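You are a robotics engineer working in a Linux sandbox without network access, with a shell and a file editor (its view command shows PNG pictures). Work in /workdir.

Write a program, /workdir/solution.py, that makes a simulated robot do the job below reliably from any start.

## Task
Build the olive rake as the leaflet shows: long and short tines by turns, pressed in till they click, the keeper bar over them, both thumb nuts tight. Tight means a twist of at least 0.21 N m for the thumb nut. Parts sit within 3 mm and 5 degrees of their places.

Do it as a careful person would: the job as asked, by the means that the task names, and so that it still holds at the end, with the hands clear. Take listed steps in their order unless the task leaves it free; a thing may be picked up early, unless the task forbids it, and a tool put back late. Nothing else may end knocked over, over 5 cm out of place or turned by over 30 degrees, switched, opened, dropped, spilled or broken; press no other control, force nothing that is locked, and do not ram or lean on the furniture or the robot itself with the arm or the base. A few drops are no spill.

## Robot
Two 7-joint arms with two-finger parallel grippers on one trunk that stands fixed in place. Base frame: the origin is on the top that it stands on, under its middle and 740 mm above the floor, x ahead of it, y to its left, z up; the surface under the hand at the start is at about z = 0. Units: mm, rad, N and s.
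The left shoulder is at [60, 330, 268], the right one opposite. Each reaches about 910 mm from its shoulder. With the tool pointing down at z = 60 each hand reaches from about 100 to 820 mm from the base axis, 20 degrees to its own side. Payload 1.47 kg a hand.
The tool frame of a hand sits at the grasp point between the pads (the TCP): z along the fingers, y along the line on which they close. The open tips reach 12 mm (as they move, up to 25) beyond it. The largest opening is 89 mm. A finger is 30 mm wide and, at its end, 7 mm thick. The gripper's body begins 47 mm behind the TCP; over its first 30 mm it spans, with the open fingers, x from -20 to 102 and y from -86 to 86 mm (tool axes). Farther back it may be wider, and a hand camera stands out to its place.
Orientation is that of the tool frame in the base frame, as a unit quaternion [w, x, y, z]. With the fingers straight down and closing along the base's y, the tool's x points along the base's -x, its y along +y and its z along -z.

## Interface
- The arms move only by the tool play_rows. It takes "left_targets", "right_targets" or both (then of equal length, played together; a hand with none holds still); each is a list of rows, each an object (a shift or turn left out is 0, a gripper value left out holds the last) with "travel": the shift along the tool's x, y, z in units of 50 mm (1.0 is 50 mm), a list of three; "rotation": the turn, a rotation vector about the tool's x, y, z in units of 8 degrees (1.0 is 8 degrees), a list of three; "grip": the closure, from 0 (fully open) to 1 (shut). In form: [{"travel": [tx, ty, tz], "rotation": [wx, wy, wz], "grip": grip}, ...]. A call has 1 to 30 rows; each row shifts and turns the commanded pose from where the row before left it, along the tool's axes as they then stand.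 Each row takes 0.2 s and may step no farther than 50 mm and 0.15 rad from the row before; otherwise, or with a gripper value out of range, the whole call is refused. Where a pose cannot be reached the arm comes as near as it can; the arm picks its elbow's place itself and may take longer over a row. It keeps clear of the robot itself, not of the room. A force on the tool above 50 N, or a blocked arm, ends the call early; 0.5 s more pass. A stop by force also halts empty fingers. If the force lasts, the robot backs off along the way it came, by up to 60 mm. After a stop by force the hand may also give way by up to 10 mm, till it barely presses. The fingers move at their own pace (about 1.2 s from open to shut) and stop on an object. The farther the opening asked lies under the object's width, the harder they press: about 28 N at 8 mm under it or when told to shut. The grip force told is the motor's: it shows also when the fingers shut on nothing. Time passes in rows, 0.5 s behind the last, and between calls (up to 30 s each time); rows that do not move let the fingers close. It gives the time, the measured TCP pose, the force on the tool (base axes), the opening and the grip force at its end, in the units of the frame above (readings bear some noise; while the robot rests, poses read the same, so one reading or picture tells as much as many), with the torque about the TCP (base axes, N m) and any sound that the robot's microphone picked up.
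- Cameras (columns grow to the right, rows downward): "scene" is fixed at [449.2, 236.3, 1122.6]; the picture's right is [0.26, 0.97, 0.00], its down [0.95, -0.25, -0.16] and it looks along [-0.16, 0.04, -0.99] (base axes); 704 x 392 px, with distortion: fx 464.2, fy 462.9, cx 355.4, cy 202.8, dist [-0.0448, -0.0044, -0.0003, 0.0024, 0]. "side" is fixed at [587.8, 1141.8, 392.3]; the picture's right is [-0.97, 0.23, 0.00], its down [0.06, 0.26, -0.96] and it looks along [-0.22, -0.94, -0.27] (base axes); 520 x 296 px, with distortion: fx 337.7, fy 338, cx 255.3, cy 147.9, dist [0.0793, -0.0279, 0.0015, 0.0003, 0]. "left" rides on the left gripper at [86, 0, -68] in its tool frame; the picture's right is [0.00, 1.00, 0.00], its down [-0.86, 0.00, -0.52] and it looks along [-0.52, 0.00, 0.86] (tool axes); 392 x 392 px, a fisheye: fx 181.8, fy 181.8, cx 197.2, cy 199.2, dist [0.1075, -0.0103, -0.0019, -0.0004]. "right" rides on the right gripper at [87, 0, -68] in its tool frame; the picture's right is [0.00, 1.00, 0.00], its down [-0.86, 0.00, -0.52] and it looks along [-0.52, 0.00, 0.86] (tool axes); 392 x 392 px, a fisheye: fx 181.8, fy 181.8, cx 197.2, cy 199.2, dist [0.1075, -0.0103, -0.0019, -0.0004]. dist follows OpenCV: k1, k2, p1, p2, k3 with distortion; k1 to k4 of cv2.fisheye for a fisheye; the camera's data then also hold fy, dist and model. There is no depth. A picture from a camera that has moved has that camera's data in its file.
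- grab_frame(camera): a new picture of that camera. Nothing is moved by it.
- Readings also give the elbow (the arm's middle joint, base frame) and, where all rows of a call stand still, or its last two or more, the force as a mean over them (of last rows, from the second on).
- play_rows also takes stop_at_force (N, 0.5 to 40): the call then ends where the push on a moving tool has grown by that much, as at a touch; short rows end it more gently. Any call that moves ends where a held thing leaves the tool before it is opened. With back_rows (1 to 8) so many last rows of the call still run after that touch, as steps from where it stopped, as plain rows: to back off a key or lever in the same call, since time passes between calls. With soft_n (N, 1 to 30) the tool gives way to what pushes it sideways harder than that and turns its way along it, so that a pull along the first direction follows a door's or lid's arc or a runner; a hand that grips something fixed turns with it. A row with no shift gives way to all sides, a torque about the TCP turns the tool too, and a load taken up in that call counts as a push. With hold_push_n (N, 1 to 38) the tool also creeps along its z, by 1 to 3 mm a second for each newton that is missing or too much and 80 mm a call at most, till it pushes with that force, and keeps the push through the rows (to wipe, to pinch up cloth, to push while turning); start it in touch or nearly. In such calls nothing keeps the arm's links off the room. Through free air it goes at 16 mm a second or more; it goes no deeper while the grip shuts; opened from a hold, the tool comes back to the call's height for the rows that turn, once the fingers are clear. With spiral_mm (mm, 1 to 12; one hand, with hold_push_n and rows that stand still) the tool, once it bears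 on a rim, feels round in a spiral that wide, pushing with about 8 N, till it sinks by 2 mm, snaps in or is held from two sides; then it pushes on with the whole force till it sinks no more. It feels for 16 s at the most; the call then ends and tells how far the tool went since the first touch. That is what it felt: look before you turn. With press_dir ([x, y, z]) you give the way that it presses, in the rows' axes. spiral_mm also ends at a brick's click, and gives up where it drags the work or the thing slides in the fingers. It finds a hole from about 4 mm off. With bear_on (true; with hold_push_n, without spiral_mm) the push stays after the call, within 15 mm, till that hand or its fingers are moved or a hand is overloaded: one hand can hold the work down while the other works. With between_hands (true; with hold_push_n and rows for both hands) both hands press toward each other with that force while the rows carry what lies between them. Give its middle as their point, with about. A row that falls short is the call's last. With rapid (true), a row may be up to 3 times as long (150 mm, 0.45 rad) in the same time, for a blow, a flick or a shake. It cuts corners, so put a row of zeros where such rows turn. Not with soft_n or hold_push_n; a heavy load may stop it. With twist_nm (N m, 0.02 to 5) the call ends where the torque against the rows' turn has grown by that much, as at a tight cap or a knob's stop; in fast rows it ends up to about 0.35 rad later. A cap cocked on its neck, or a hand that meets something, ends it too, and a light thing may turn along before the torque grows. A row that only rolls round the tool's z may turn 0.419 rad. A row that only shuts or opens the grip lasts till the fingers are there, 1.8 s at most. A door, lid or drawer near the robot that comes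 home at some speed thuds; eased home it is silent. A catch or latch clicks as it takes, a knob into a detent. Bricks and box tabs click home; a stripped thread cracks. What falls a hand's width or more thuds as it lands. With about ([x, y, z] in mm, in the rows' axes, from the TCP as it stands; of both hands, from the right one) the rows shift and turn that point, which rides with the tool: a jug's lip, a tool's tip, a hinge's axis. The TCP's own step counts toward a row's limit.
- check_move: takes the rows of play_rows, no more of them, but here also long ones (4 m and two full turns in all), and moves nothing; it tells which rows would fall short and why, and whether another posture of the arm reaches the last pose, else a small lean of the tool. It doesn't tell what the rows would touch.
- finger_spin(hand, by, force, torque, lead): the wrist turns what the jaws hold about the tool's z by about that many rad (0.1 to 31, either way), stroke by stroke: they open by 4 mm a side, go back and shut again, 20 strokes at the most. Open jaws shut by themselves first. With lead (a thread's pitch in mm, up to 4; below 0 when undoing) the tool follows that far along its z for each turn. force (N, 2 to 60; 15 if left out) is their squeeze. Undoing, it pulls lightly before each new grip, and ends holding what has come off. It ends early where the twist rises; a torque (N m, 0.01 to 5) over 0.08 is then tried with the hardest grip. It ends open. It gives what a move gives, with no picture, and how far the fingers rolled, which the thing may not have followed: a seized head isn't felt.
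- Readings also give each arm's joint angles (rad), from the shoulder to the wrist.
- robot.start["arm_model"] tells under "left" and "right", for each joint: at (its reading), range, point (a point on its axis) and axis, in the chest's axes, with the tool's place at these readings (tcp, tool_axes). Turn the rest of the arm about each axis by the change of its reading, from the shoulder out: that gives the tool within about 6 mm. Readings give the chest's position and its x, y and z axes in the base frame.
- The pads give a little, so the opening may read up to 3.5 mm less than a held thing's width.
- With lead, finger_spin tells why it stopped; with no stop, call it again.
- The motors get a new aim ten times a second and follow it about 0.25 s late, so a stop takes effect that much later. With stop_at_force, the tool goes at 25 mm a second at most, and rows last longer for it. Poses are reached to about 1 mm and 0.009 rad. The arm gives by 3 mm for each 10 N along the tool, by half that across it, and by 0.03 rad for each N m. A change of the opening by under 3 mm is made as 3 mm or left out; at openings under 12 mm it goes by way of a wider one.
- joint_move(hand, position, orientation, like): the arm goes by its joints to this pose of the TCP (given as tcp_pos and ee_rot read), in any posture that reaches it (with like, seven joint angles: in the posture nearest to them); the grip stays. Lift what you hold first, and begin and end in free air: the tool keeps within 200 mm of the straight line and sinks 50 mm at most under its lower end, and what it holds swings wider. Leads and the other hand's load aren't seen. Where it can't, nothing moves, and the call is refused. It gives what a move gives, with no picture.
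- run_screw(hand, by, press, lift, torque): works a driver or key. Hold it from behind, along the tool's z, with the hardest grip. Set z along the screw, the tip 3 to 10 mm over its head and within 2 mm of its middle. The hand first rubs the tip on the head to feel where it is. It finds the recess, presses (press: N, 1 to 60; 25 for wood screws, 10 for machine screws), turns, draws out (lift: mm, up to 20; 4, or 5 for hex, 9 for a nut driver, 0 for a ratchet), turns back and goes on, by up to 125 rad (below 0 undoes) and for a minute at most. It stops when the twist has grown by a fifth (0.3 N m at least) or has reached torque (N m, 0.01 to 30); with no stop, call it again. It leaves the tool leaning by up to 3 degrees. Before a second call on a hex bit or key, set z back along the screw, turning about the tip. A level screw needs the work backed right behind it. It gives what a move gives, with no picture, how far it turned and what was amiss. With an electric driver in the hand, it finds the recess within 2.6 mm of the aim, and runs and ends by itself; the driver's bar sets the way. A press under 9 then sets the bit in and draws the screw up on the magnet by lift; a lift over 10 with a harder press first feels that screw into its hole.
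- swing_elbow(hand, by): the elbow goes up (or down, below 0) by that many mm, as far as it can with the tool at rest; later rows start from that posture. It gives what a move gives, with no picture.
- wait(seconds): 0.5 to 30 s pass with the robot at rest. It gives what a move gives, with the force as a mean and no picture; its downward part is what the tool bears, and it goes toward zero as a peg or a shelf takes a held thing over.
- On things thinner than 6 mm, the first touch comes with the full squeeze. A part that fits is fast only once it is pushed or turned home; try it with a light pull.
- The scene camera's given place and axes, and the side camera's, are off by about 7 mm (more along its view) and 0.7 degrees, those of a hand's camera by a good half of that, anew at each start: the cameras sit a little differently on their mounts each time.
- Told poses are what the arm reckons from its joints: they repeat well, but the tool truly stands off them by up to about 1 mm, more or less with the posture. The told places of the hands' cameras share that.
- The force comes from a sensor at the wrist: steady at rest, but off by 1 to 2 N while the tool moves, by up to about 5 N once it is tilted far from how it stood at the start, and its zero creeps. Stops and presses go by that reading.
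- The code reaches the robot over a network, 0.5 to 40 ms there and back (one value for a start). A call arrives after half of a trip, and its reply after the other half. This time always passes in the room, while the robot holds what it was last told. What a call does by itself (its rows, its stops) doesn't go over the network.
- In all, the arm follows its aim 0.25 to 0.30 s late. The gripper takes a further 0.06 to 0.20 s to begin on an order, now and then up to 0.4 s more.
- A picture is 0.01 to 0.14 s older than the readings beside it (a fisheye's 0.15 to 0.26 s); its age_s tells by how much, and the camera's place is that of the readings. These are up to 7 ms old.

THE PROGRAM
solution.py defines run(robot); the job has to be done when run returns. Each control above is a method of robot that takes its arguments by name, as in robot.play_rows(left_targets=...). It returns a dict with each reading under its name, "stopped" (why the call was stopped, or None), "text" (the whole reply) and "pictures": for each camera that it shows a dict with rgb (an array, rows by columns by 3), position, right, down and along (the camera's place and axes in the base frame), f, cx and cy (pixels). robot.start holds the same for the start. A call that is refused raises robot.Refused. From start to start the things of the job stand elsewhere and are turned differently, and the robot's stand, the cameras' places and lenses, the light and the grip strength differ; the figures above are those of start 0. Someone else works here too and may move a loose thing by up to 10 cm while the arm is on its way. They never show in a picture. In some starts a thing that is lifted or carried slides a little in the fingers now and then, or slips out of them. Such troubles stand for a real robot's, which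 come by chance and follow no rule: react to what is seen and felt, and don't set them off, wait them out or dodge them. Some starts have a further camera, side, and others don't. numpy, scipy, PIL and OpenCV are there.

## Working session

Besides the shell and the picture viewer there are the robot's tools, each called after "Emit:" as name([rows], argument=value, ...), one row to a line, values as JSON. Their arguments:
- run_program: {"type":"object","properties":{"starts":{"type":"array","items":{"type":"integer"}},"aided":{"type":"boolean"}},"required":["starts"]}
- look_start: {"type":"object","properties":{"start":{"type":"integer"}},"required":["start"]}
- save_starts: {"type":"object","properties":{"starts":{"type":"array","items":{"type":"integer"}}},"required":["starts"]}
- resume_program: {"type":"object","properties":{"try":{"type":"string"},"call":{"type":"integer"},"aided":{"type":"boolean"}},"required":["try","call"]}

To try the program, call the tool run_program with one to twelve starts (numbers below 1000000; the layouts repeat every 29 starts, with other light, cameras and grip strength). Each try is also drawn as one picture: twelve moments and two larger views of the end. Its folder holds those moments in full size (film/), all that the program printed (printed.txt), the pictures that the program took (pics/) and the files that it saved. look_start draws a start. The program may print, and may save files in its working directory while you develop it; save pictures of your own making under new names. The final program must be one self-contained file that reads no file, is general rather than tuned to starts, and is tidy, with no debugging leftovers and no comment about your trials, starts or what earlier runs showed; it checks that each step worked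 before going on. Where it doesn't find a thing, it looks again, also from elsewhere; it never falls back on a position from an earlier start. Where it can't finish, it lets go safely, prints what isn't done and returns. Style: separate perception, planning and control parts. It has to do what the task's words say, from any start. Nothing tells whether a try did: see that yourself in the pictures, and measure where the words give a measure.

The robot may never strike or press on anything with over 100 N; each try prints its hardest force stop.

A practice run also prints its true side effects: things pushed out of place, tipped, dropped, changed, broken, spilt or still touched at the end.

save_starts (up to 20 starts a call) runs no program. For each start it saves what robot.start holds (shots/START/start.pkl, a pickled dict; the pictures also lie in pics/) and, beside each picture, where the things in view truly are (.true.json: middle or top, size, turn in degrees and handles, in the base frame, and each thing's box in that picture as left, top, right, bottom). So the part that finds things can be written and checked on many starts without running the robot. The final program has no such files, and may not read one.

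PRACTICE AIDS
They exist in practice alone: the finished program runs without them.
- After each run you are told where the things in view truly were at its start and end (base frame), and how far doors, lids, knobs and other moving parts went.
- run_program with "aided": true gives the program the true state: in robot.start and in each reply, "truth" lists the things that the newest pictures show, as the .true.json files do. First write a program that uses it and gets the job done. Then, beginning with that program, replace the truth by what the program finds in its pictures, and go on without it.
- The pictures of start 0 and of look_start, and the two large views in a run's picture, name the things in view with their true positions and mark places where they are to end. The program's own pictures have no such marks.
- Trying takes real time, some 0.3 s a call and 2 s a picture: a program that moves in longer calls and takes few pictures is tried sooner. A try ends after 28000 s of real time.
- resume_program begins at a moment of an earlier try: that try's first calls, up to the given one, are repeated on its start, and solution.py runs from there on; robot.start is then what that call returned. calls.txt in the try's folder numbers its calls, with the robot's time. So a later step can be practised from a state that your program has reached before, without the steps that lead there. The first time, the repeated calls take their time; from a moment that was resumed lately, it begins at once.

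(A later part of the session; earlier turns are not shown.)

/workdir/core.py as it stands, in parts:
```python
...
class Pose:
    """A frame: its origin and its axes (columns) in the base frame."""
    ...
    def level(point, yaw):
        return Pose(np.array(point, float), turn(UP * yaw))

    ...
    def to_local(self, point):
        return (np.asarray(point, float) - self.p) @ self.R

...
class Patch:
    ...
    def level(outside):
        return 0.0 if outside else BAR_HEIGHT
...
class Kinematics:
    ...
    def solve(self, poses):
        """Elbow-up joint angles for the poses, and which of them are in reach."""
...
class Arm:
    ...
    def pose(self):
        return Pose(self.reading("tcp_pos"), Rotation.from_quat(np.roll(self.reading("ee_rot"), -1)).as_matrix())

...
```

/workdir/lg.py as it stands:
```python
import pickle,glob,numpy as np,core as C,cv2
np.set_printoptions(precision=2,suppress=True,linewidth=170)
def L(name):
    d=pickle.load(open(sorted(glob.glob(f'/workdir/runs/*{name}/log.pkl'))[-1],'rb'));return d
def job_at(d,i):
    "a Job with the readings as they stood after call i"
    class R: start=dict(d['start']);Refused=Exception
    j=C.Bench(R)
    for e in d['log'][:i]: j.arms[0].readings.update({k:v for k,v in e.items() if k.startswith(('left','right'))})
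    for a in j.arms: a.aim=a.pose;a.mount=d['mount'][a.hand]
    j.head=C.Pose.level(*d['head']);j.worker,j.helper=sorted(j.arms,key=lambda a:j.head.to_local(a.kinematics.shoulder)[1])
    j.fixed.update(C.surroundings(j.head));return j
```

```bash
cd /workdir && cat > lvs.sh <<'E'
python lv.py $1 $2 $3 $4 | cut -c1-110 | awk '{k=$2} k!=p||/>|S$|S /{print} {p=k}'
E
chmod +x lvs.sh; ./lvs.sh 029_start1 395 440; python - <<'E'
from lg import *
for r,a,b in(('029_start1',424,442),('029_start0',764,778)):
  d=L(r);H=C.Pose.level(*d['head'])
  for i in range(a,b):
    e=d['log'][i];print(i+1,e['call'],e['stack'][3:5],e['kw'],e.get('left_joint angles'),e.get('left_wrist_force'),(e.get('text','') if e['call']=='check_move' else '')[:330])
  j=job_at(d,b);print(j.worker.kinematics.limits.round(2).tolist(),j.worker.kinematics.solve([j.worker.pose]),H.to_local(j.worker.pose.p))
E
```

```text
396 centre/pick 1  -333.3 -90.0 46.4 w 21.8  
398 pick/take_fallen 7 5.0  -327.2 -89.6 29.1 w 21.8 S 
399 shut/pick 1  -327.2 -89.6 29.0 w 5.9  
400 pick/take_fallen 2  -327.3 -89.5 37.5 w 5.9  
403 go_far/stand_up 30  -368.6 -40.1 318.8 w 5.9  
405 centre/feel_in 1  -381.1 -15.8 139.5 w 5.9  
407 feel_down/feel_in 9 4.0  -380.2 -16.4 110.7 w 5.9 S 
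408 open/stand_up 1  -380.2 -16.8 110.3 w 21.8  
409 move/stand_up 4  -339.1 -27.7 126.4 w 21.8  
411 go_far/grasp 4  -344.7 -26.7 133.0 w 21.8  
   > print short tine 2: the left arm fell short of its aim
   > print short tine 2: there is no way to it
425 swing_elbow ['grasp', 'set_from'] {'hand': 'left', 'by': 200.0} [2.67, -0.808, -2.85, 1.108, -2.941, -1.286, 1.424] [-1.3, -0.1, 0.2] 
426 play_rows ['go_far', 'take_route'] {'left_targets': 4} [2.766, -0.923, -2.859, 0.866, -3.075, -1.452, 1.304] [-1.0, 0.3, 0.4] 
427 swing_elbow ['grasp', 'set_from'] {'hand': 'left', 'by': 200.0} [2.766, -0.922, -2.859, 0.866, -3.074, -1.45, 1.304] [-1.1, 0.3, 0.5] 
428 play_rows ['go_far', 'take_route'] {'left_targets': 4} [2.883, -1.002, -3.002, 0.674, -3.079, -1.562, 1.089] [-1.1, 0.3, -0.1] 
429 swing_elbow ['grasp', 'set_from'] {'hand': 'left', 'by': 200.0} [2.883, -1.002, -3.0, 0.675, -3.079, -1.562, 1.091] [-1.0, 0.3, -0.1] 
430 play_rows ['go_far', 'take_route'] {'left_targets': 4} [2.906, -0.993, -3.037, 0.67, -3.079, -1.559, 0.974] [-0.5, 0.3, 0.2] 
431 play_rows ['go_far', 'take_route'] {'left_targets': 2} [2.908, -0.988, -3.04, 0.674, -3.079, -1.559, 0.908] [-0.9, 0.2, 0.0] 
432 check_move ['<genexpr>', 'reach'] {'left_targets': 13} None None left hand would fall short: row 5, 6, 7, 8, 9, 10, 12 (row 5: joint 1, 3, 5 at its end (1 is at the shoulder); short by 25.0 mm and 0.122 rad; another posture of the arm reaches the last pose)
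433 check_move ['<genexpr>', 'reach'] {'left_targets': 19} None None left hand would fall short: row 1, 2, 3, 4, 5, 10, 11, 12, 13, 14, 16, 18 (row 1: joint 3, 5, 6 at its end (1 is at the shoulder); short by 11.0 mm and 0.0 rad; another posture of the arm reaches the last pose)
434 check_move ['<genexpr>', 'reach'] {'left_targets': 19} None None left hand would fall short: row 1, 2, 3, 4, 5, 11, 13, 15, 18 (row 1: joint 3, 5, 6 at its end (1 is at the shoulder); short by 10.0 mm and 0.035 rad; another posture of the arm reaches the last pose)
435 check_move ['<genexpr>', 'reach'] {'left_targets': 19} None None left hand would fall short: row 1, 2, 3, 4, 5, 13, 16 (row 1: joint 3, 5, 6 at its end (1 is at the shoulder); short by 32.0 mm and 0.035 rad; another posture of the arm reaches the last pose)
436 check_move ['grasp', 'set_from'] {'left_targets': 5} None None left hand would fall short: row 1, 2 (row 1: joint 3, 5 at its end (1 is at the shoulder); short by 3.0 mm and 0.07 rad; another posture of the arm reaches the last pose)
437 check_move ['grasp', 'set_from'] {'left_targets': 11} None None left hand would fall short: row 1, 2, 3, 4, 5 (row 1: joint 3, 5, 6 at its end (1 is at the shoulder); short by 12.0 mm and 0.0 rad; another posture of the arm reaches the last pose)
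438 check_move ['grasp', 'set_from'] {'left_targets': 11} None None left hand would fall short: row 1, 2, 3, 5 (row 1: joint 3, 5 at its end (1 is at the shoulder); short by 11.0 mm and 0.052 rad; another posture of the arm reaches the last pose)
439 check_move ['grasp', 'set_from'] {'left_targets': 12} None None left hand would fall short: row 1, 2, 3, 4, 6 (row 1: joint 3, 5, 6 at its end (1 is at the shoulder); short by 25.0 mm and 0.0 rad; another posture of the arm reaches the last pose)
440 check_move ['<genexpr>', 'reach'] {'left_targets': 13} None None left hand would fall short: row 5, 6, 7, 8, 9, 10, 12 (row 5: joint 1, 3, 5 at its end (1 is at the shoulder); short by 25.0 mm and 0.122 rad; another posture of the arm reaches the last pose)
441 check_move ['<genexpr>', 'reach'] {'left_targets': 19} None None left hand would fall short: row 1, 2, 3, 4, 5, 10, 11, 12, 13, 14, 16, 18 (row 1: joint 3, 5, 6 at its end (1 is at the shoulder); short by 11.0 mm and 0.0 rad; another posture of the arm reaches the last pose)
442 check_move ['<genexpr>', 'reach'] {'left_targets': 19} None None left hand would fall short: row 1, 2, 3, 4, 5, 11, 13, 15, 18 (row 1: joint 3, 5, 6 at its end (1 is at the shoulder); short by 10.0 mm and 0.035 rad; another posture of the arm reaches the last pose)
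[[-3.05, 3.05], [-2.02, 2.06], [-3.05, 3.05], [-0.05, 3.16], [-3.05, 3.05], [-1.66, 3.11], [-3.05, 3.05]] (array([[-0.2 ,  0.28,  0.  ,  1.77,  0.16,  1.17, -2.32]]), array([ True])) [-396.01  -12.75  194.7 ]
765 swing_elbow ['grasp', 'set_from'] {'hand': 'left', 'by': 200.0} [-0.208, 0.248, -0.426, 1.745, -2.096, -1.066, 1.473] [-1.3, 0.3, -1.4] 
766 play_rows ['go_far', 'take_route'] {'left_targets': 4} [-0.23, 0.471, -0.422, 1.382, -2.199, -1.33, 1.489] [-0.9, 0.3, -1.5] 
767 swing_elbow ['grasp', 'set_from'] {'hand': 'left', 'by': 200.0} [-0.23, 0.469, -0.422, 1.384, -2.199, -1.328, 1.489] [-1.0, 0.2, -1.7] 
768 play_rows ['go_far', 'take_route'] {'left_targets': 4} [-0.26, 0.703, -0.417, 0.965, -2.262, -1.574, 1.478] [-0.8, 0.2, -1.8] 
769 swing_elbow ['grasp', 'set_from'] {'hand': 'left', 'by': 200.0} [-0.26, 0.703, -0.415, 0.967, -2.26, -1.574, 1.478] [-0.9, 0.1, -1.7] 
770 play_rows ['go_far', 'take_route'] {'left_targets': 4} [-0.41, 0.878, -0.03, 0.581, -2.548, -1.674, 1.627] [-1.2, 0.0, -1.8] 
771 play_rows ['go_far', 'take_route'] {'left_targets': 2} [-0.541, 0.909, 0.529, 0.565, -3.009, -1.637, 1.751] [-0.8, 0.0, -1.7] 
772 check_move ['grasp', 'set_from'] {'left_targets': 12} None None left hand would fall short: row 1, 2, 3, 4, 5, 6 (row 1: joint 5, 6 at its end (1 is at the shoulder); short by 10.0 mm and 0.122 rad; another posture of the arm reaches the last pose)
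773 check_move ['grasp', 'set_from'] {'left_targets': 16} None None left hand would fall short: row 2, 3, 4, 5, 6, 7, 8, 9, 10 (row 2: joint 5, 6 at its end (1 is at the shoulder); short by 4.0 mm and 0.122 rad; another posture of the arm reaches the last pose)
774 check_move ['grasp', 'set_from'] {'left_targets': 19} None None left hand would fall short: row 1, 2, 3, 4, 5, 7, 9, 11, 13 (row 1: joint 5, 6 at its end (1 is at the shoulder); short by 2.0 mm and 0.052 rad; another posture of the arm reaches the last pose)
775 check_move ['grasp', 'set_from'] {'left_targets': 17} None None left hand would fall short: row 1, 2, 3, 4, 5, 6, 7, 8 (row 1: joint 5, 6 at its end (1 is at the shoulder); short by 34.0 mm and 0.0 rad; another posture of the arm reaches the last pose)
776 check_move ['grasp', 'set_from'] {'left_targets': 12} None None left hand would fall short: row 1, 2, 3, 4, 5, 6 (row 1: joint 5, 6 at its end (1 is at the shoulder); short by 10.0 mm and 0.122 rad; another posture of the arm reaches the last pose)
777 check_move ['grasp', 'set_from'] {'left_targets': 16} None None left hand would fall short: row 2, 3, 4, 5, 6, 7, 8, 9, 10 (row 2: joint 5, 6 at its end (1 is at the shoulder); short by 4.0 mm and 0.122 rad; another posture of the arm reaches the last pose)
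778 check_move ['grasp', 'set_from'] {'left_targets': 19} None None left hand would fall short: row 1, 2, 3, 4, 5, 7, 9, 11, 13 (row 1: joint 5, 6 at its end (1 is at the shoulder); short by 2.0 mm and 0.052 rad; another posture of the arm reaches the last pose)
[[-3.05, 3.05], [-2.02, 2.06], [-3.05, 3.05], [-0.05, 3.16], [-3.05, 3.05], [-1.66, 3.11], [-3.05, 3.05]] (array([[-0.4 ,  0.12,  0.  ,  1.72,  0.57,  1.34, -1.74]]), array([ True])) [-306.73  -27.05  317.3 ]
```

View /workdir/runs/029_start6/film.png

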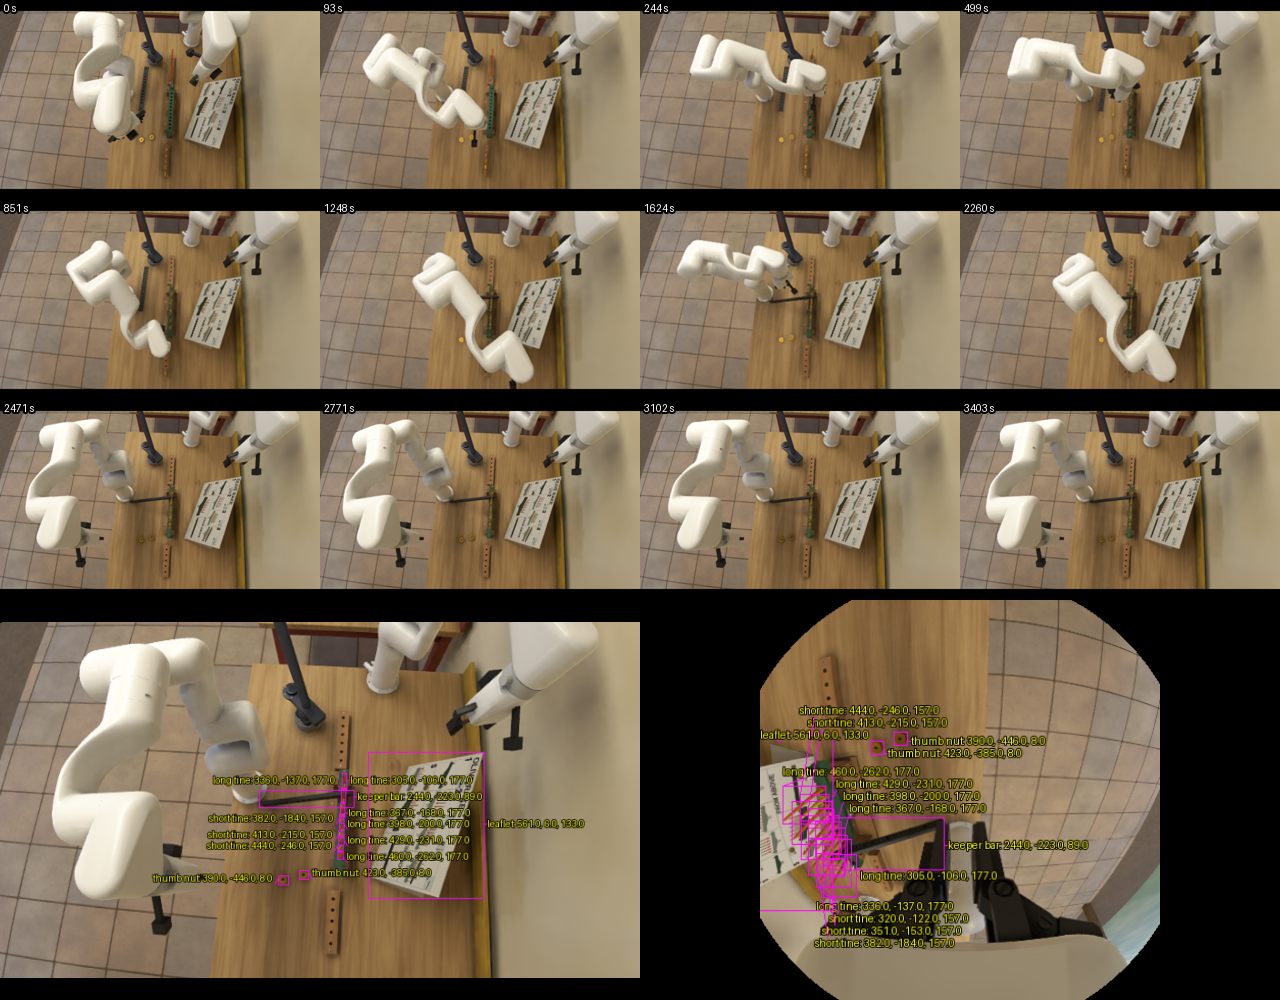

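```bash
cd /workdir && wc -l src/*.py && cat build.sh && cat src/a_base.py src/e_plan.py
```

```text
   150 src/a_base.py
   210 src/b_view.py
   144 src/c_find.py
   212 src/d_tine.py
   506 src/e_plan.py
   216 src/h_arm.py
   373 src/j_bench.py
   101 src/k_survey.py
   168 src/l_tines.py
    98 src/m_bar.py
   148 src/n_nuts.py
    19 src/r_run.py
    77 src/z_dev.py
  2422 total
#!/bin/bash
cd /workdir; cat src/[a-y]_*.py > core.py
if [ "$1" = final ]; then cp core.py solution.py; else
python - "$1" <<'P'
import sys
o=open(sys.argv[1]).read() if sys.argv[1] else ''
open('solution.py','w').write(open('core.py').read()+open('src/z_dev.py').read().replace('#OPTIONS',o))
P
fi
python -c "import core, solution"
"""Builds the olive rake: long tines, short tines, keeper bar, two thumb nuts.

The file has four parts: geometry, perception (pictures to places), planning (places to
poses and paths) and control (the robot's moves and the steps of the job).
Lengths are in mm, angles in rad, forces in N, twists in N m.
"""
import contextlib
import itertools
from dataclasses import dataclass

import cv2
import numpy as np
from scipy.optimize import least_squares
from scipy.spatial.transform import Rotation

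# The kit. Places along the head are counted from its middle, heights from the table.
HEAD_LENGTH, HEAD_WIDTH = 340.0, 32.0
SOCKET_Z, SOCKET_RADIUS = 118.0, 6.2
SOCKETS = 22.0 * np.arange(-5, 6)
STUDS, STUD_TOP = (-152.0, 152.0), 160.0
RACK_Z, RACK_PITCH = 30.0, 34.0
SHANK, COLLAR, COLLAR_RADIUS = 18.0, 10.0, 7.0
BAR_LENGTH, BAR_WIDTH, BAR_HEIGHT, BAR_SEAT = 340.0, 32.0, 12.0, 130.0
BAR_EXTENT = (-BAR_LENGTH / 2, BAR_LENGTH / 2), (-BAR_WIDTH / 2, BAR_WIDTH / 2), (0.0, BAR_HEIGHT)
NUT_RADIUS, NUT_HEIGHT, NUT_LEAD = 15.0, 16.0, 1.25
NUT_BORE, NUT_LEAD_IN, NUT_TIGHT = 4.0, 10.0, 0.21
HUB_RADIUS, HUB_HEIGHT = 8.5, 5.0
PLATE_Z = 12.0


@dataclass(frozen=True)
class TineKind:
    name: str
    length: float
    grip: float        # where the TCP holds it, from its foot
    sockets: tuple

    def radius(self, along):
        body = np.interp(along, [SHANK + COLLAR, self.length], [4.5, 3.0])
        return np.where((along > SHANK) & (along < SHANK + COLLAR), COLLAR_RADIUS, body)

    @property
    def outline(self):
        return np.outer(np.linspace(0.0, self.length, 12), UP)


LONG = TineKind("long", 153.0, 148.0, tuple(SOCKETS[0::2]))
SHORT = TineKind("short", 113.0, 118.0, tuple(SOCKETS[1::2]))
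TINE_TOP = SOCKET_Z - SHANK + LONG.length
LEAFLET_STRIPS = np.arange(-405, 406, 90)

UP = np.array([0.0, 0.0, 1.0])
HANDS = ("left", "right")

NUT_MIDDLE = UP * (HUB_HEIGHT + NUT_HEIGHT) / 2
NUT_OUTLINE = np.array([(radius * np.cos(angle), radius * np.sin(angle), z)
                        for radius, z in [(HUB_RADIUS, 0.0), (NUT_RADIUS, HUB_HEIGHT), (NUT_RADIUS, NUT_HEIGHT)]
                        for angle in np.arange(16) * np.pi / 8])


# ======================================================================================
# Geometry
# ======================================================================================

def vec(*values):
    return np.array(values, float)


def norm(v):
    return np.sqrt(np.einsum("...i,...i", v, v))


def wrap(angle):
    return (angle + np.pi) % (2 * np.pi) - np.pi


def heading(angle):
    return vec(np.cos(angle), np.sin(angle), 0.0)


def bearing(v):
    return np.arctan2(v[..., 1], v[..., 0])


def at_height(point, z):
    return vec(point[0], point[1], z)


def turn(rotation_vector):
    return Rotation.from_rotvec(rotation_vector).as_matrix()


def turn_vector(matrix):
    return Rotation.from_matrix(matrix).as_rotvec()


def pointing_down(yaw, tilt=0.0):
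    """Tool axes with the camera's side toward yaw; a tilt above 0 raises the camera."""
    side = heading(yaw)
    return np.column_stack([side, np.cross(-UP, side), -UP]) @ turn([0.0, tilt, 0.0])


@dataclass
class Pose:
    """A frame: its origin and its axes (columns) in the base frame."""
    p: np.ndarray
    R: np.ndarray

    @staticmethod
    def level(point, yaw):
        return Pose(np.array(point, float), turn(UP * yaw))

    @staticmethod
    def placing(local, point, R):
        """The frame with axes R that has its own point `local` at `point`."""
        return Pose(point - R @ local, R)

    @property
    def yaw(self):
        return bearing(self.R[:, 0])

    def to_base(self, local):
        return self.p + np.asarray(local, float) @ self.R.T

    def to_local(self, point):
        return (np.asarray(point, float) - self.p) @ self.R

    def within(self, frame):
        """This frame in another frame's axes."""
        return Pose(frame.to_local(self.p), frame.R.T @ self.R)

    def carrying(self, part):
        """Where a part is, whose frame is given in this frame's axes."""
        return Pose(self.to_base(part.p), self.R @ part.R)

    def carrier(self, part):
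        """Where the carrier of a part stands, when the part is at this frame."""
        return Pose.placing(part.p, self.p, self.R @ part.R.T)

    def shifted(self, shift):
        return Pose(self.p + shift, self.R)

    def raised(self, by):
        return self.shifted(UP * by)

    def gap(self, other):
        """Distance and angle to another frame."""
        return norm(other.p - self.p), norm(turn_vector(self.R.T @ other.R))


# ======================================================================================
# Planning
# ======================================================================================

TRANSIT_Z = 320.0      # the hand passes over everything on the table at this height
CARRY_Z = 45.0         # a part is carried this low as far as it can be
HOVER = 45.0           # the hand waits this far behind a hold, for a last look
DRAG = 60.0            # a part that lies in a corner is dragged this far
CLOSE = 7.0            # the hand feels its way where it passes by something as close as this
AMPLE = 40.0           # a gap this wide is as good as any wider one
FEELING_STEP = 3.0     # a row so short makes even a blow on something rigid harmless
ELBOW_DRIFT = 110.0    # the elbow may stray this far from its top place
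TINE_OPENING, NUT_OPENING, BAR_OPENING = 22.0, 42.0, 50.0
CAMERA = vec(87.0, 0.0, -68.0)
TABLE_TILTS = np.radians([-28.0, 60.0])     # how far the hand can tilt at the table

# The idle arm's joints. Stowed, its bulky shoulder housing is turned away from the middle.
STANDBY = vec(0.44, 0.0, 0.0, 1.57, 0.0, 1.57, 0.0)
STOWED = vec(-2.0, 0.15, 2.44, 1.6, 0.1, 1.65, 0.0)


class Kinematics:
    """One arm's joints, for many poses at once."""

    def __init__(self, model, chest):
        self.zero = np.array(model["at"])
        self.limits = np.array(model["range"])
        self.points = chest.to_base(model["point"])
        self.axes = np.array(model["axis"]) @ chest.R.T
        self.axes /= norm(self.axes)[:, None]
        tool_axes = Rotation.from_matrix(np.array(model["tool_axes"]).T).as_matrix()
        self.tool = Pose(chest.to_base(model["tcp"]), chest.R @ tool_axes)
        self.shoulder = self.points[0]
        self.sense = np.sign(self.axes[0, 2])

    def forward(self, joints):
        """TCP places, tool axes, and a point on and the direction of each joint's axis."""
        R, shift = np.tile(np.eye(3), (len(joints), 1, 1)), np.zeros((len(joints), 3))
        points, axes = [], []
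        for i, (point, axis) in enumerate(zip(self.points, self.axes)):
            points.append(R @ point + shift)
            axes.append(R @ axis)
            R = R @ turn((joints[:, i, None] - self.zero[i]) * axis)
            shift = points[-1] - R @ point
        return R @ self.tool.p + shift, R @ self.tool.R, np.stack(points, 1), np.stack(axes, 1)

    def pose_at(self, joints):
        places, tool_axes, _, _ = self.forward(joints[None])
        return Pose(places[0], tool_axes[0])

    def solve(self, poses):
        """Elbow-up joint angles for the poses, and which of them are in reach."""
        p, R = np.array([pose.p for pose in poses]), np.array([pose.R for pose in poses])
        joints = np.tile([0.0, 0.0, 0.0, 1.4, 0.0, 1.4, 0.0], (len(poses), 1))
        joints[:, 0] = self.sense * bearing(p - 250 * R[:, :, 2] - self.shoulder)
        joints[:, 6] = -self.sense * np.array([self.split(pose)[1] for pose in poses])
        for _ in range(30):
            joints, error = self.improve(joints, p, R, vec(1, 1, 0, 1, 1, 1, 1))
            if error.max() < 1e-3:
                break
        margin = vec(0.12, 0.08, 0.1, 0.05, 0.12, 0.08, 0.12)
        within = (joints > self.limits[:, 0] + margin) & (joints < self.limits[:, 1] - margin)
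        return joints, (error < 3e-3) & within.all(1) & (joints[:, 3] > 0.5)

    def improve(self, joints, p, R, free):
        """The joints after the least step of the free ones toward the poses, and the errors before it."""
        tcp, tool_axes, points, axes = self.forward(joints)
        error = np.hstack([(p - tcp) / 300, turn_vector(R @ tool_axes.transpose(0, 2, 1))])
        J = np.concatenate([np.cross(axes, tcp[:, None] - points) / 300, axes], 2) * free[:, None]
        step = (J @ np.linalg.solve(J.transpose(0, 2, 1) @ J + 1e-4 * np.eye(6), error[..., None]))[..., 0]
        return joints + step / np.maximum(1.0, abs(step).max(1, keepdims=True) / 0.4), abs(error).max(1)

    def elbow_drift(self, joints, poses):
        """How far the elbow strays or twists from its top place, as the robot moves its joints least."""
        track = [joints[None]]
        for pose in poses:
            for _ in range(2):
                track.append(self.improve(track[-1], pose.p, pose.R, np.ones(7))[0])
        angles = np.vstack(track[2::2])
        elbows = [self.forward(posture)[2][:, 3] for posture in (angles, self.solve(poses)[0])]
        return np.maximum(norm(elbows[0] - elbows[1]), 130.0 * abs(angles[:, 2]))

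    def links(self, joints):
        """Spheres around the arm from the shoulder to the wrist: middles and radii."""
        _, _, points, axes = self.forward(joints)
        shoulder, upper, elbow, wrist, flange = (points[:, i] for i in (1, 2, 3, 5, 6))
        middles = [shoulder + self.sense * out * axes[:, 1] for out in (-10, 65)]
        middles += [shoulder + t * (upper - shoulder) for t in (0.35, 0.7, 1.0)]
        middles += [elbow + side * 45 * axes[:, 3] for side in (-1, 1)]
        middles += [elbow + t * (wrist - elbow) for t in (0.25, 0.5, 0.75)]
        middles += [wrist + side * 45 * axes[:, 5] for side in (-1, 1)]
        middles += [flange, (flange + wrist) / 2]
        return np.stack(middles, 1), vec(*[55] * 5, *[50] * 5, *[45] * 4)

    def split(self, pose):
        """The tool's lean (a rotation vector in its own axes) and its roll from the arm's plane."""
        relative = turn(-UP * bearing(pose.p - self.shoulder)) @ pose.R
        axis = np.cross(-UP, relative[:, 2])
        lean = axis / (norm(axis) + 1e-12) * np.arctan2(norm(axis), -relative[2, 2])
        return lean @ relative, bearing(turn(-lean) @ relative[:, 0])

    def join(self, point, lean, roll):
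        return Pose(point, pointing_down(bearing(point - self.shoulder) + roll) @ turn(lean))

    def sweep(self, start, goal, start_roll=None):
        """Poses a row apart from start to goal, round the shoulder and within the wrist's range."""
        (lean0, roll0), (lean1, roll1) = self.split(start), self.split(goal)
        if start_roll is not None:
            roll0 = start_roll + wrap(roll0 - start_roll)
        offsets = [(pose.p - self.shoulder) * vec(1, 1, 0) for pose in (start, goal)]
        (radius0, radius1), (angle0, angle1) = norm(offsets), bearing(np.array(offsets))
        line = offsets[0] + np.linspace(0, 1, 30)[:, None] * (offsets[1] - offsets[0])
        straight = norm(line).min() > min(radius0, radius1, 280.0) - 1.0

        def pose_at(t):
            point = start.p + t * (goal.p - start.p)
            if not straight:
                outward = heading(angle0 + t * (angle1 - angle0))
                point = at_height(self.shoulder + (radius0 + t * (radius1 - radius0)) * outward,
                                  point[2])
            return self.join(point, lean0 + t * (lean1 - lean0), roll0 + t * (roll1 - roll0))

        count = 1
        while True:
            poses = [pose_at(t) for t in np.linspace(0, 1, count + 1)]
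            shifts, turns = steps_between(poses)
            stride = max(norm(shifts).max() / 45, norm(turns).max() / 0.135)
            if stride <= 1 and count >= abs(roll1 - roll0) / 0.3:
                return poses[1:]
            count = max(count + 1, int(count * stride))


def steps_between(poses):
    """The shift (base axes) and the turn (its own axes) from each pose to the next."""
    p, R = np.array([pose.p for pose in poses]), np.array([pose.R for pose in poses])
    return np.diff(p, axis=0), turn_vector(R[:-1].transpose(0, 2, 1) @ R[1:])


def straight_line(start, goal, step=45.0, angle=0.135):
    distance, rotation = start.gap(goal)
    count = int(max(1, np.ceil(distance / step), np.ceil(rotation / angle)))
    spin = turn_vector(start.R.T @ goal.R)
    return [Pose(start.p + t * (goal.p - start.p), start.R @ turn(t * spin))
            for t in np.arange(1, count + 1) / count]


def through(corners):
    """Straight lines from corner to corner."""
    return [pose for a, b in zip(corners, corners[1:]) if a.gap(b)[0] > 0.1 for pose in straight_line(a, b)]


def eased(start, poses):
    """The same path in rows of half the length."""
    if not poses:
        return []
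    shifts, turns = steps_between([start] + poses)
    halves = [Pose(pose.p + shift / 2, pose.R @ R)
              for pose, shift, R in zip([start] + poses, shifts, turn(turns / 2))]
    return [pose for pair in zip(halves, poses) for pose in pair]


def tip_reach(width):
    """How far the fingertips reach beyond the TCP at this opening."""
    return np.sqrt(55.0 ** 2 - ((width - 18.0) / 2) ** 2) - 29.9


def box_points(xs, ys, zs, spacing=22.0):
    spans = [np.linspace(low, high, int(abs(high - low) / spacing) + 2) for low, high in (xs, ys, zs)]
    return np.array(list(itertools.product(*spans)))


def hand_parts(width):
    """Points that fill the hand's parts, in tool axes: fingers and their links, body, camera."""
    half, tip = width / 2, tip_reach(width)
    swing = np.arcsin((width - 18.0) / 110.0) + 0.51
    knuckle = vec(7.0, 35.0 + 55.0 * np.sin(swing), -91.0 + 55.0 * np.cos(swing))
    finger = np.vstack([box_points((-15, 15), (half, half + 7), (tip, tip), 16.0),
                        box_points((-15, 15), (half, half + 13), (tip - 45, tip - 13), 17.0)])
    link = np.vstack([np.linspace(vec(16.0, half + 17, tip - 44), knuckle, 5),
                      np.linspace(knuckle, vec(7.0, 47.0, -88.0), 5)])
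    link = np.vstack([link, link * vec(-1, 1, 1)])
    return [part * vec(1, side, 1) for side in (-1, 1) for part in (finger, link)] + [
        np.vstack([box_points((-26, 26), (-48, 48), (-88, -52), 27.0),
                   box_points((-36, 36), (-48, 48), (-170, -110), 37.0)]),
        box_points((-60, -36), (-16, 16), (-120, -82), 25.0),
< truncated lines 361-383 >
...(self, points):
        offsets = points - self.start
        along = np.clip(offsets @ self.span / (self.span @ self.span + 1e-9), 0.0, 1.0)
        return norm(offsets - along[..., None] * self.span) - self.radius

    def outline(self):
        ball = box_points((-1, 1), (-1, 1), (-1, 1), 1.0)
        ball = (self.radius + 4.0) * ball / np.maximum(norm(ball), 0.1)[:, None]
        ends = self.start + np.outer(np.linspace(0, 1, int(norm(self.span) / 60) + 2), self.span)
        return [np.vstack([a + ball, b + ball]) for a, b in zip(ends, ends[1:])]


class Drum:
    """An upright cylinder on the table."""

    def __init__(self, foot, radius, height):
        self.foot, self.size = foot, vec(radius, height)

    def distance(self, points):
        offsets = points - self.foot
        beyond = np.stack([norm(offsets[..., :2]), offsets[..., 2]], -1) - self.size
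        return norm(np.maximum(beyond, 0.0)) + np.minimum(beyond.max(-1), 0.0)


def robot_body(shoulders):
    """The robot's fixed parts: its camera mast and the arms' pedestals."""
    base = Pose.level([0, 0, 0], 0.0)
    body = {"mast foot": Rod([0, 0, -20], [0, 0, 10], 52.0),
            "mast neck": Rod([0, 0, 40], [0, 0, 70], 40.0),
            "mast plate": Box(base, (-115, 68), (-30, 30), (88, 112)),
            "mast": Rod([0, 0, 110], [-200, 0, 830], 22.0)}
    for hand, shoulder in shoulders.items():
        body[hand + " flange"] = Drum(at_height(shoulder, 0.0), 64.0, 10.0)
        body[hand + " pedestal"] = Rod(at_height(shoulder, 0.0), shoulder, 50.0)
    return body


def surroundings(head):
    """The head in its jig, and the wall behind it."""
    things = {"head": Box(head, (-170, 170), (-16, 16), (80, BAR_SEAT)),
              "head's neck": Box(head, (-116, 116), (-16, 16), (0, 80)),
              "jig plate": Box(head, (-150, 150), (-45, 45), (0, PLATE_Z)),
              "jig ring": Drum(head.p, 28.0, 30.0),
              "wall": Box(head, (-1500, 1500), (450, 900), (0, 1500))}
    for u in STUDS:
        things[f"jig post {u}"] = Box(head, np.sign(u) * vec(115, 141), (-28, 28), (0, 110))
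        things[f"stud {u}"] = Rod(head.to_base([u, 0, BAR_SEAT]), head.to_base([u, 0, STUD_TOP - 4]), 4.0)
    return things


def leaflet_room(head, fronts):
    """The room behind the bare table that the leaning leaflet may take up, strip by strip."""
    leaning = head.R @ turn([-0.35, 0.0, 0.0])
    return {f"leaflet {u}": Box(Pose(head.to_base([u, front, 0]), leaning), (-45, 45), (0, 400), (0, 290))
            for u, front in zip(LEAFLET_STRIPS, fronts)}


@dataclass
class Mover:
    """An arm with what it carries (points in tool axes) among the things it has to avoid."""
    kinematics: Kinematics
    hand: str
    shape: np.ndarray
    obstacles: dict

    def clearance(self, poses):
        """The least gap to any obstacle at each pose, up to AMPLE; -inf where it is out of reach."""
        joints, reached = self.kinematics.solve(poses)
        points = np.array([pose.to_base(self.shape) for pose in poses])
        middles, size = points.mean(1), norm(self.shape - self.shape.mean(0)).max()
        links, radii = self.kinematics.links(joints)
        # The links' spheres are generous, and the robot has the last word on its own body.
        radii = radii - 15.0
        gap = np.minimum((links[..., 2] - radii).min(1), AMPLE)
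        gap = np.minimum(gap, norm(points[:, :, None] - links[:, None, :5]).min((1, 2)) - 55.0)
        for name, thing in self.obstacles.items():
            near = thing.distance(middles) - size < gap
            if near.any():
                gap[near] = np.minimum(gap[near], thing.distance(points[near]).min(1))
            if name not in (self.hand + " flange", self.hand + " pedestal"):
                gap = np.minimum(gap, (thing.distance(links[:, 2:]) - radii[2:]).min(1))
        above_table = points[..., 2].min(1) > 0.0
        return np.where(reached & above_table, gap, -np.inf)

    def least_gap(self, poses):
        return self.clearance(poses[:1] + eased(poses[0], poses[1:])).min()

    def is_clear(self, poses, margin):
        return self.least_gap(poses) >= margin

    def paced(self, start, route):
        """The route in stretches, as (close, poses). The nearer it passes by anything, the slower."""
        corners, rows = [start] + eased(start, route), []
        gaps = self.clearance(corners)
        for a, b, gap in zip(corners, corners[1:], np.minimum(gaps[:-1], gaps[1:])):
            step = np.interp(gap, [CLOSE, 3 * CLOSE], [FEELING_STEP, 25.0])
            rows += [(gap < CLOSE, pose) for pose in straight_line(a, b, step, step / 200.0)]
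        return [(close, [pose for _, pose in stretch])
                for close, stretch in itertools.groupby(rows, lambda row: row[0])]

    def ways_up(self, pose, height, margin):
        """Poses at transit height, the plainest first, that have a clear way to `pose`."""
        lean, roll = self.kinematics.split(pose)
        outward = heading(bearing(pose.p - self.kinematics.shoulder))
        sideways = np.cross(UP, outward)
        for z in dict.fromkeys([max(height, pose.p[2]), height, height + 80]):
            for out, side in [(0, 0), (70, 0), (-70, 0), (0, 80), (0, -80), (150, 0), (-150, 0),
                              (90, 120), (90, -120), (-90, 120), (-90, -120), (-240, 0)]:
                point = at_height(pose.p + out * outward + side * sideways, z)
                for kept in ((1.0, 0.0) if norm(lean) > 0.05 else (1.0,)):
                    via = self.kinematics.join(point, kept * lean, roll)
                    if self.is_clear(self.kinematics.sweep(pose, via), margin):
                        yield via

    def routes(self, start, start_roll, goal, height):
        """Clear paths from start to goal, as lists of poses, the plainest first."""
        sweep = self.kinematics.sweep
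        margin = min(15.0, self.clearance([goal])[0] - 2.0)
        start_gap = self.clearance([start])[0]
        if not np.isfinite(margin):
            return
        if np.isfinite(start_gap):
            margin = min(margin, start_gap - 2.0)
        direct = sweep(start, goal, start_roll)
        skip = 0 if np.isfinite(start_gap) else 2
        if self.is_clear(direct[skip:] + [goal], margin):
            yield direct
        exits = list(itertools.islice(self.ways_up(start, height, margin), 3)) or [start.raised(40)]
        entries = list(itertools.islice(self.ways_up(goal, height, margin), 4))
        ways = [[exit_, entry] for entry in entries for exit_ in exits]
        ways += [[exit_, hub, entry] for exit_, entry in ways[:2] for hub in self.hubs(exit_, entry)]
        narrow = []
        for way in ways:
            across = sweep(way[0], way[1], start_roll) + (sweep(*way[1:]) if way[2:] else [])
            gap = self.least_gap(across[skip:] + way[-1:])
            route = sweep(start, way[0]) + across + sweep(way[-1], goal)
            if gap >= margin:
                yield route
            elif gap > 6.0:
                narrow.append((gap, route))
        yield from (route for _, route in sorted(narrow, key=lambda item: -item[0]))

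    def hubs(self, start, goal):
        """Poses by way of which the hand may get round something tall."""
        shoulder = self.kinematics.shoulder
        first, last = bearing(np.array([start.p, goal.p]) - shoulder)
        return [self.kinematics.join(at_height(shoulder + radius * heading(first + t * (last - first)),
                                               max(start.p[2], goal.p[2])), np.zeros(3), roll)
                for radius, roll, t in itertools.product((250, 420), (0.0, 1.5, -1.5), (0.5, 0.1, 0.9))]

    def low_routes(self, start, start_roll, goal, head):
        """Clear paths to a goal by the head that stay low till they are beside it."""
        margin = min(12.0, self.clearance([start, goal]).min() - 2.0)
        (from_u, _, _), (u, n, _) = head.to_local([start.p, goal.p])
        lowest = goal.to_base(self.shape)[:, 2].min()
        lanes = [(0, -100), (0, -80), (70, -80), (90, -20), (0, -125)] if margin > 0.0 else []
        heights = [CARRY_Z, 2 * CARRY_Z]
        if start.to_base(self.shape)[:, 2].min() < CARRY_Z - 10.0:
            heights.insert(0, CARRY_Z / 2)
        for height, (out, lane) in itertools.product(heights, lanes):
            beside = goal.shifted(head.R @ vec(out * np.sign(u), lane - n, 0.0))
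            low, lane_u = beside.raised(height - lowest), u + out * np.sign(u)
            if self.clearance([low, beside]).min() < margin:
                continue
            for wide, via_u in itertools.product((0, -70), (lane_u, 190.0 * np.sign(from_u), from_u, 0.0)):
                via = low.shifted(head.R @ vec(via_u - lane_u, wide, 0.0))
                path = self.kinematics.sweep(start, via, start_roll) + through([via, low, beside, goal])
                if self.is_clear(path, margin):
                    yield path


def viewing_poses(target, distance, yaws, slant):
    """Poses in which the hand's camera sees the target past the fingers, as (cost, pose)."""
    poses = []
    for yaw, tilt, aside in itertools.product(yaws, (0.0, -0.35, 0.35), (0.0, -0.5, 0.5)):
        sight = vec(-np.sin(slant), aside, np.cos(slant))
        pose = Pose.placing(CAMERA + distance * sight / norm(sight), target, pointing_down(yaw, tilt))
        poses.append((600 * abs(tilt) + 600 * abs(aside), pose))
    return poses


def tap_offsets(count):
    """Places round an aim at which to feel for a hole, more of them along x than across."""
    grid = [(2.4 * (i + j % 2 / 2), 2.1 * j) for i in range(-6, 6) for j in range(-3, 4)]
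    return np.array(sorted(grid, key=lambda offset: np.hypot(offset[0], 1.5 * offset[1]))[:count])


def backed_off(pose, by):
    return pose.shifted(-by * pose.R[:, 2])


def fingertip_height(pose, width):
    return pose.to_base(np.vstack(hand_parts(width)[:4]))[:, 2].min()


def resting(point, R, local, width, height):
    """The hand with its point `local` over `point` and its lowest fingertip at `height`."""
    pose = Pose.placing(local, point, R)
    return pose.raised(height - fingertip_height(pose, width))


def pressing_poses(spot):
    """Ways to have the shut fingertips just over a spot, as (cost, pose)."""
    poses = []
    for (tilt, edge), lean, yaw in itertools.product(
            [(0, 0.0), (0, -9.0), (0, 9.0), (-14, 12.0), (14, -12.0), (-27, 13.0), (30, -13.0), (50, -14.0)],
            (0, -20, 20), np.arange(16) * np.pi / 8):
        R = pointing_down(yaw, np.radians(tilt)) @ turn([np.radians(lean), 0.0, 0.0])
        cost = 0.5 * (abs(tilt) + abs(lean) + abs(edge))
        poses.append((cost, resting(spot, R, vec(edge, 0.0, tip_reach(0.0)), 0.0, spot[2] + 5.0)))
    return poses


def ways_out(points, things):
    """Level shifts that take these points away from the things, the most helpful first."""
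    shifts = np.array([DRAG * heading(angle) for angle in np.arange(16) * np.pi / 8])
    paths = points + np.linspace(0, 1, 6)[:, None, None, None] * shifts[:, None]
    rooms = np.min([thing.distance(paths) for thing in things], 0)
    gains = (np.minimum(rooms[-1], 80.0) - np.minimum(rooms[0], 80.0)).mean(1)
    free = rooms.min((0, 2)) > rooms[0].min() - 2.0
    return [shifts[i] for i in np.argsort(-gains) if free[i]]


def righting_tilt(up):
    """The tilt, as near as the table allows, at which this way in tool axes points up; and the rest."""
    wanted, middle = np.arctan2(up[0], -up[2]) * (abs(up[1]) < 0.9), TABLE_TILTS.mean()
    tilt = middle + np.clip(wrap(wanted - middle), *TABLE_TILTS - middle)
    return tilt, np.arccos(np.clip(pointing_down(0.0, tilt)[2] @ up, -1.0, 1.0))


def nut_holds(nut, shoulder, stud):
    """Ways to take a nut, as (cost, pose). A nut that lies wrong is taken so as to be turned."""
    middle, axis = nut.to_base(NUT_MIDDLE), nut.R[:, 2]
    outward, floor = bearing(middle - shoulder), nut.to_base(NUT_OUTLINE)[:, 2].min()
    roll_at_stud = wrap(stud.yaw - bearing(stud.p - shoulder))
    if abs(axis[2]) > 0.9:
        yaws = outward + np.radians(np.arange(-165, 166, 15))
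    else:
        yaws = bearing(axis) + np.radians([0, 180, -8, 8, 172, 188, 90, -90])
    holds = []
    for tilt, yaw, aside in itertools.product((0, -14, 14, -27, 30, 45, 60), yaws, (0.0, -9.0, 9.0)):
        R = pointing_down(yaw, np.radians(tilt))
        pad = vec(aside - np.clip(0.4 * tilt, -8, 8), 0.0, 20.0)
        if abs(pad[0]) > 10.0:
            continue
        height = floor + (1.5 if axis[2] < 0.9 else 3.0 if tilt else 5.5)
        cost = 35 * bool(tilt or aside) + 0.3 * abs(tilt) + abs(aside)
        cost += 7 * abs(wrap(yaw - outward) - roll_at_stud)
        cost += 120 * righting_tilt(axis @ R)[1]
        holds.append((cost, resting(middle, R, pad, 2 * NUT_RADIUS, height)))
    return holds


def bar_holds(bar, offsets, tilts):
    """Ways to take the bar by its sides, so far from its middle, as (cost, pose)."""
    holds = []
    for end, offset, tilt in itertools.product((0.0, np.pi), offsets, tilts):
        R = pointing_down(bar.yaw + end, np.radians(tilt))
        pad = vec(0.0, 0.0, tip_reach(BAR_WIDTH))
        cost = 0.5 * abs(tilt - tilts[0]) + 0.1 * abs(offset - offsets[0])
        holds.append((cost, resting(bar.p + offset * heading(bar.yaw + end), R, pad, BAR_WIDTH, 1.5)))
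    return holds


def tine_in_tool(along, slant, end, depth=8.0):
    """A tine's frame in tool axes, when the fingers lie across it and slant toward its foot."""
    R = turn([0.0, np.pi / 2 + np.radians(slant), 0.0]) @ turn(UP * end)
    hand = Pose.placing(UP * (tip_reach(TINE_OPENING) - depth), UP * along, R)
    return Pose.level([0, 0, 0], 0.0).within(hand)


def tine_holds(tine, along, slant, end):
    """Ways to take a fallen tine with this grip, as (cost, pose)."""
    holds = []
    for depth in (8.0, 4.0, 1.0) if slant < 45 else (8.0,):
        held = tine_in_tool(along, slant, end, depth)
        for spin in np.radians(np.arange(0, 360, 12)):
            pose = Pose(tine.p, tine.R @ turn(UP * spin)).carrier(held)
            if pose.R[2, 2] > -0.6:
                continue
            pose = pose.raised(max(0.0, 0.3 - fingertip_height(pose, TINE_OPENING)))
            x, _, z = pose.to_local(tine.to_base(np.outer(along + np.arange(-20, 16), UP))).T
            if np.sum((abs(x) < 15.0) & (z < tip_reach(TINE_OPENING))) >= 5:
                holds.append((abs(pose.R[2, :2]) @ (12.0, 60.0) + 2 * (8.0 - depth), pose))
    return holds


def squared(held):
    """A held tine's frame, drawn into the plane midway between the pads."""
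    axis = held.R[:, 2] * vec(1, 0, 1)
    return Pose(held.p * vec(1, 0, 1), turn([0.0, np.arctan2(axis[0], axis[2]), 0.0]))


def standing_poses(held, feet):
    """The hand's poses that have the held tine upright at one of the feet, as (foot, pose)."""
    return [(foot, Pose.level(foot, yaw).carrier(held))
            for foot in feet for yaw in np.arange(24) * np.pi / 12]
```

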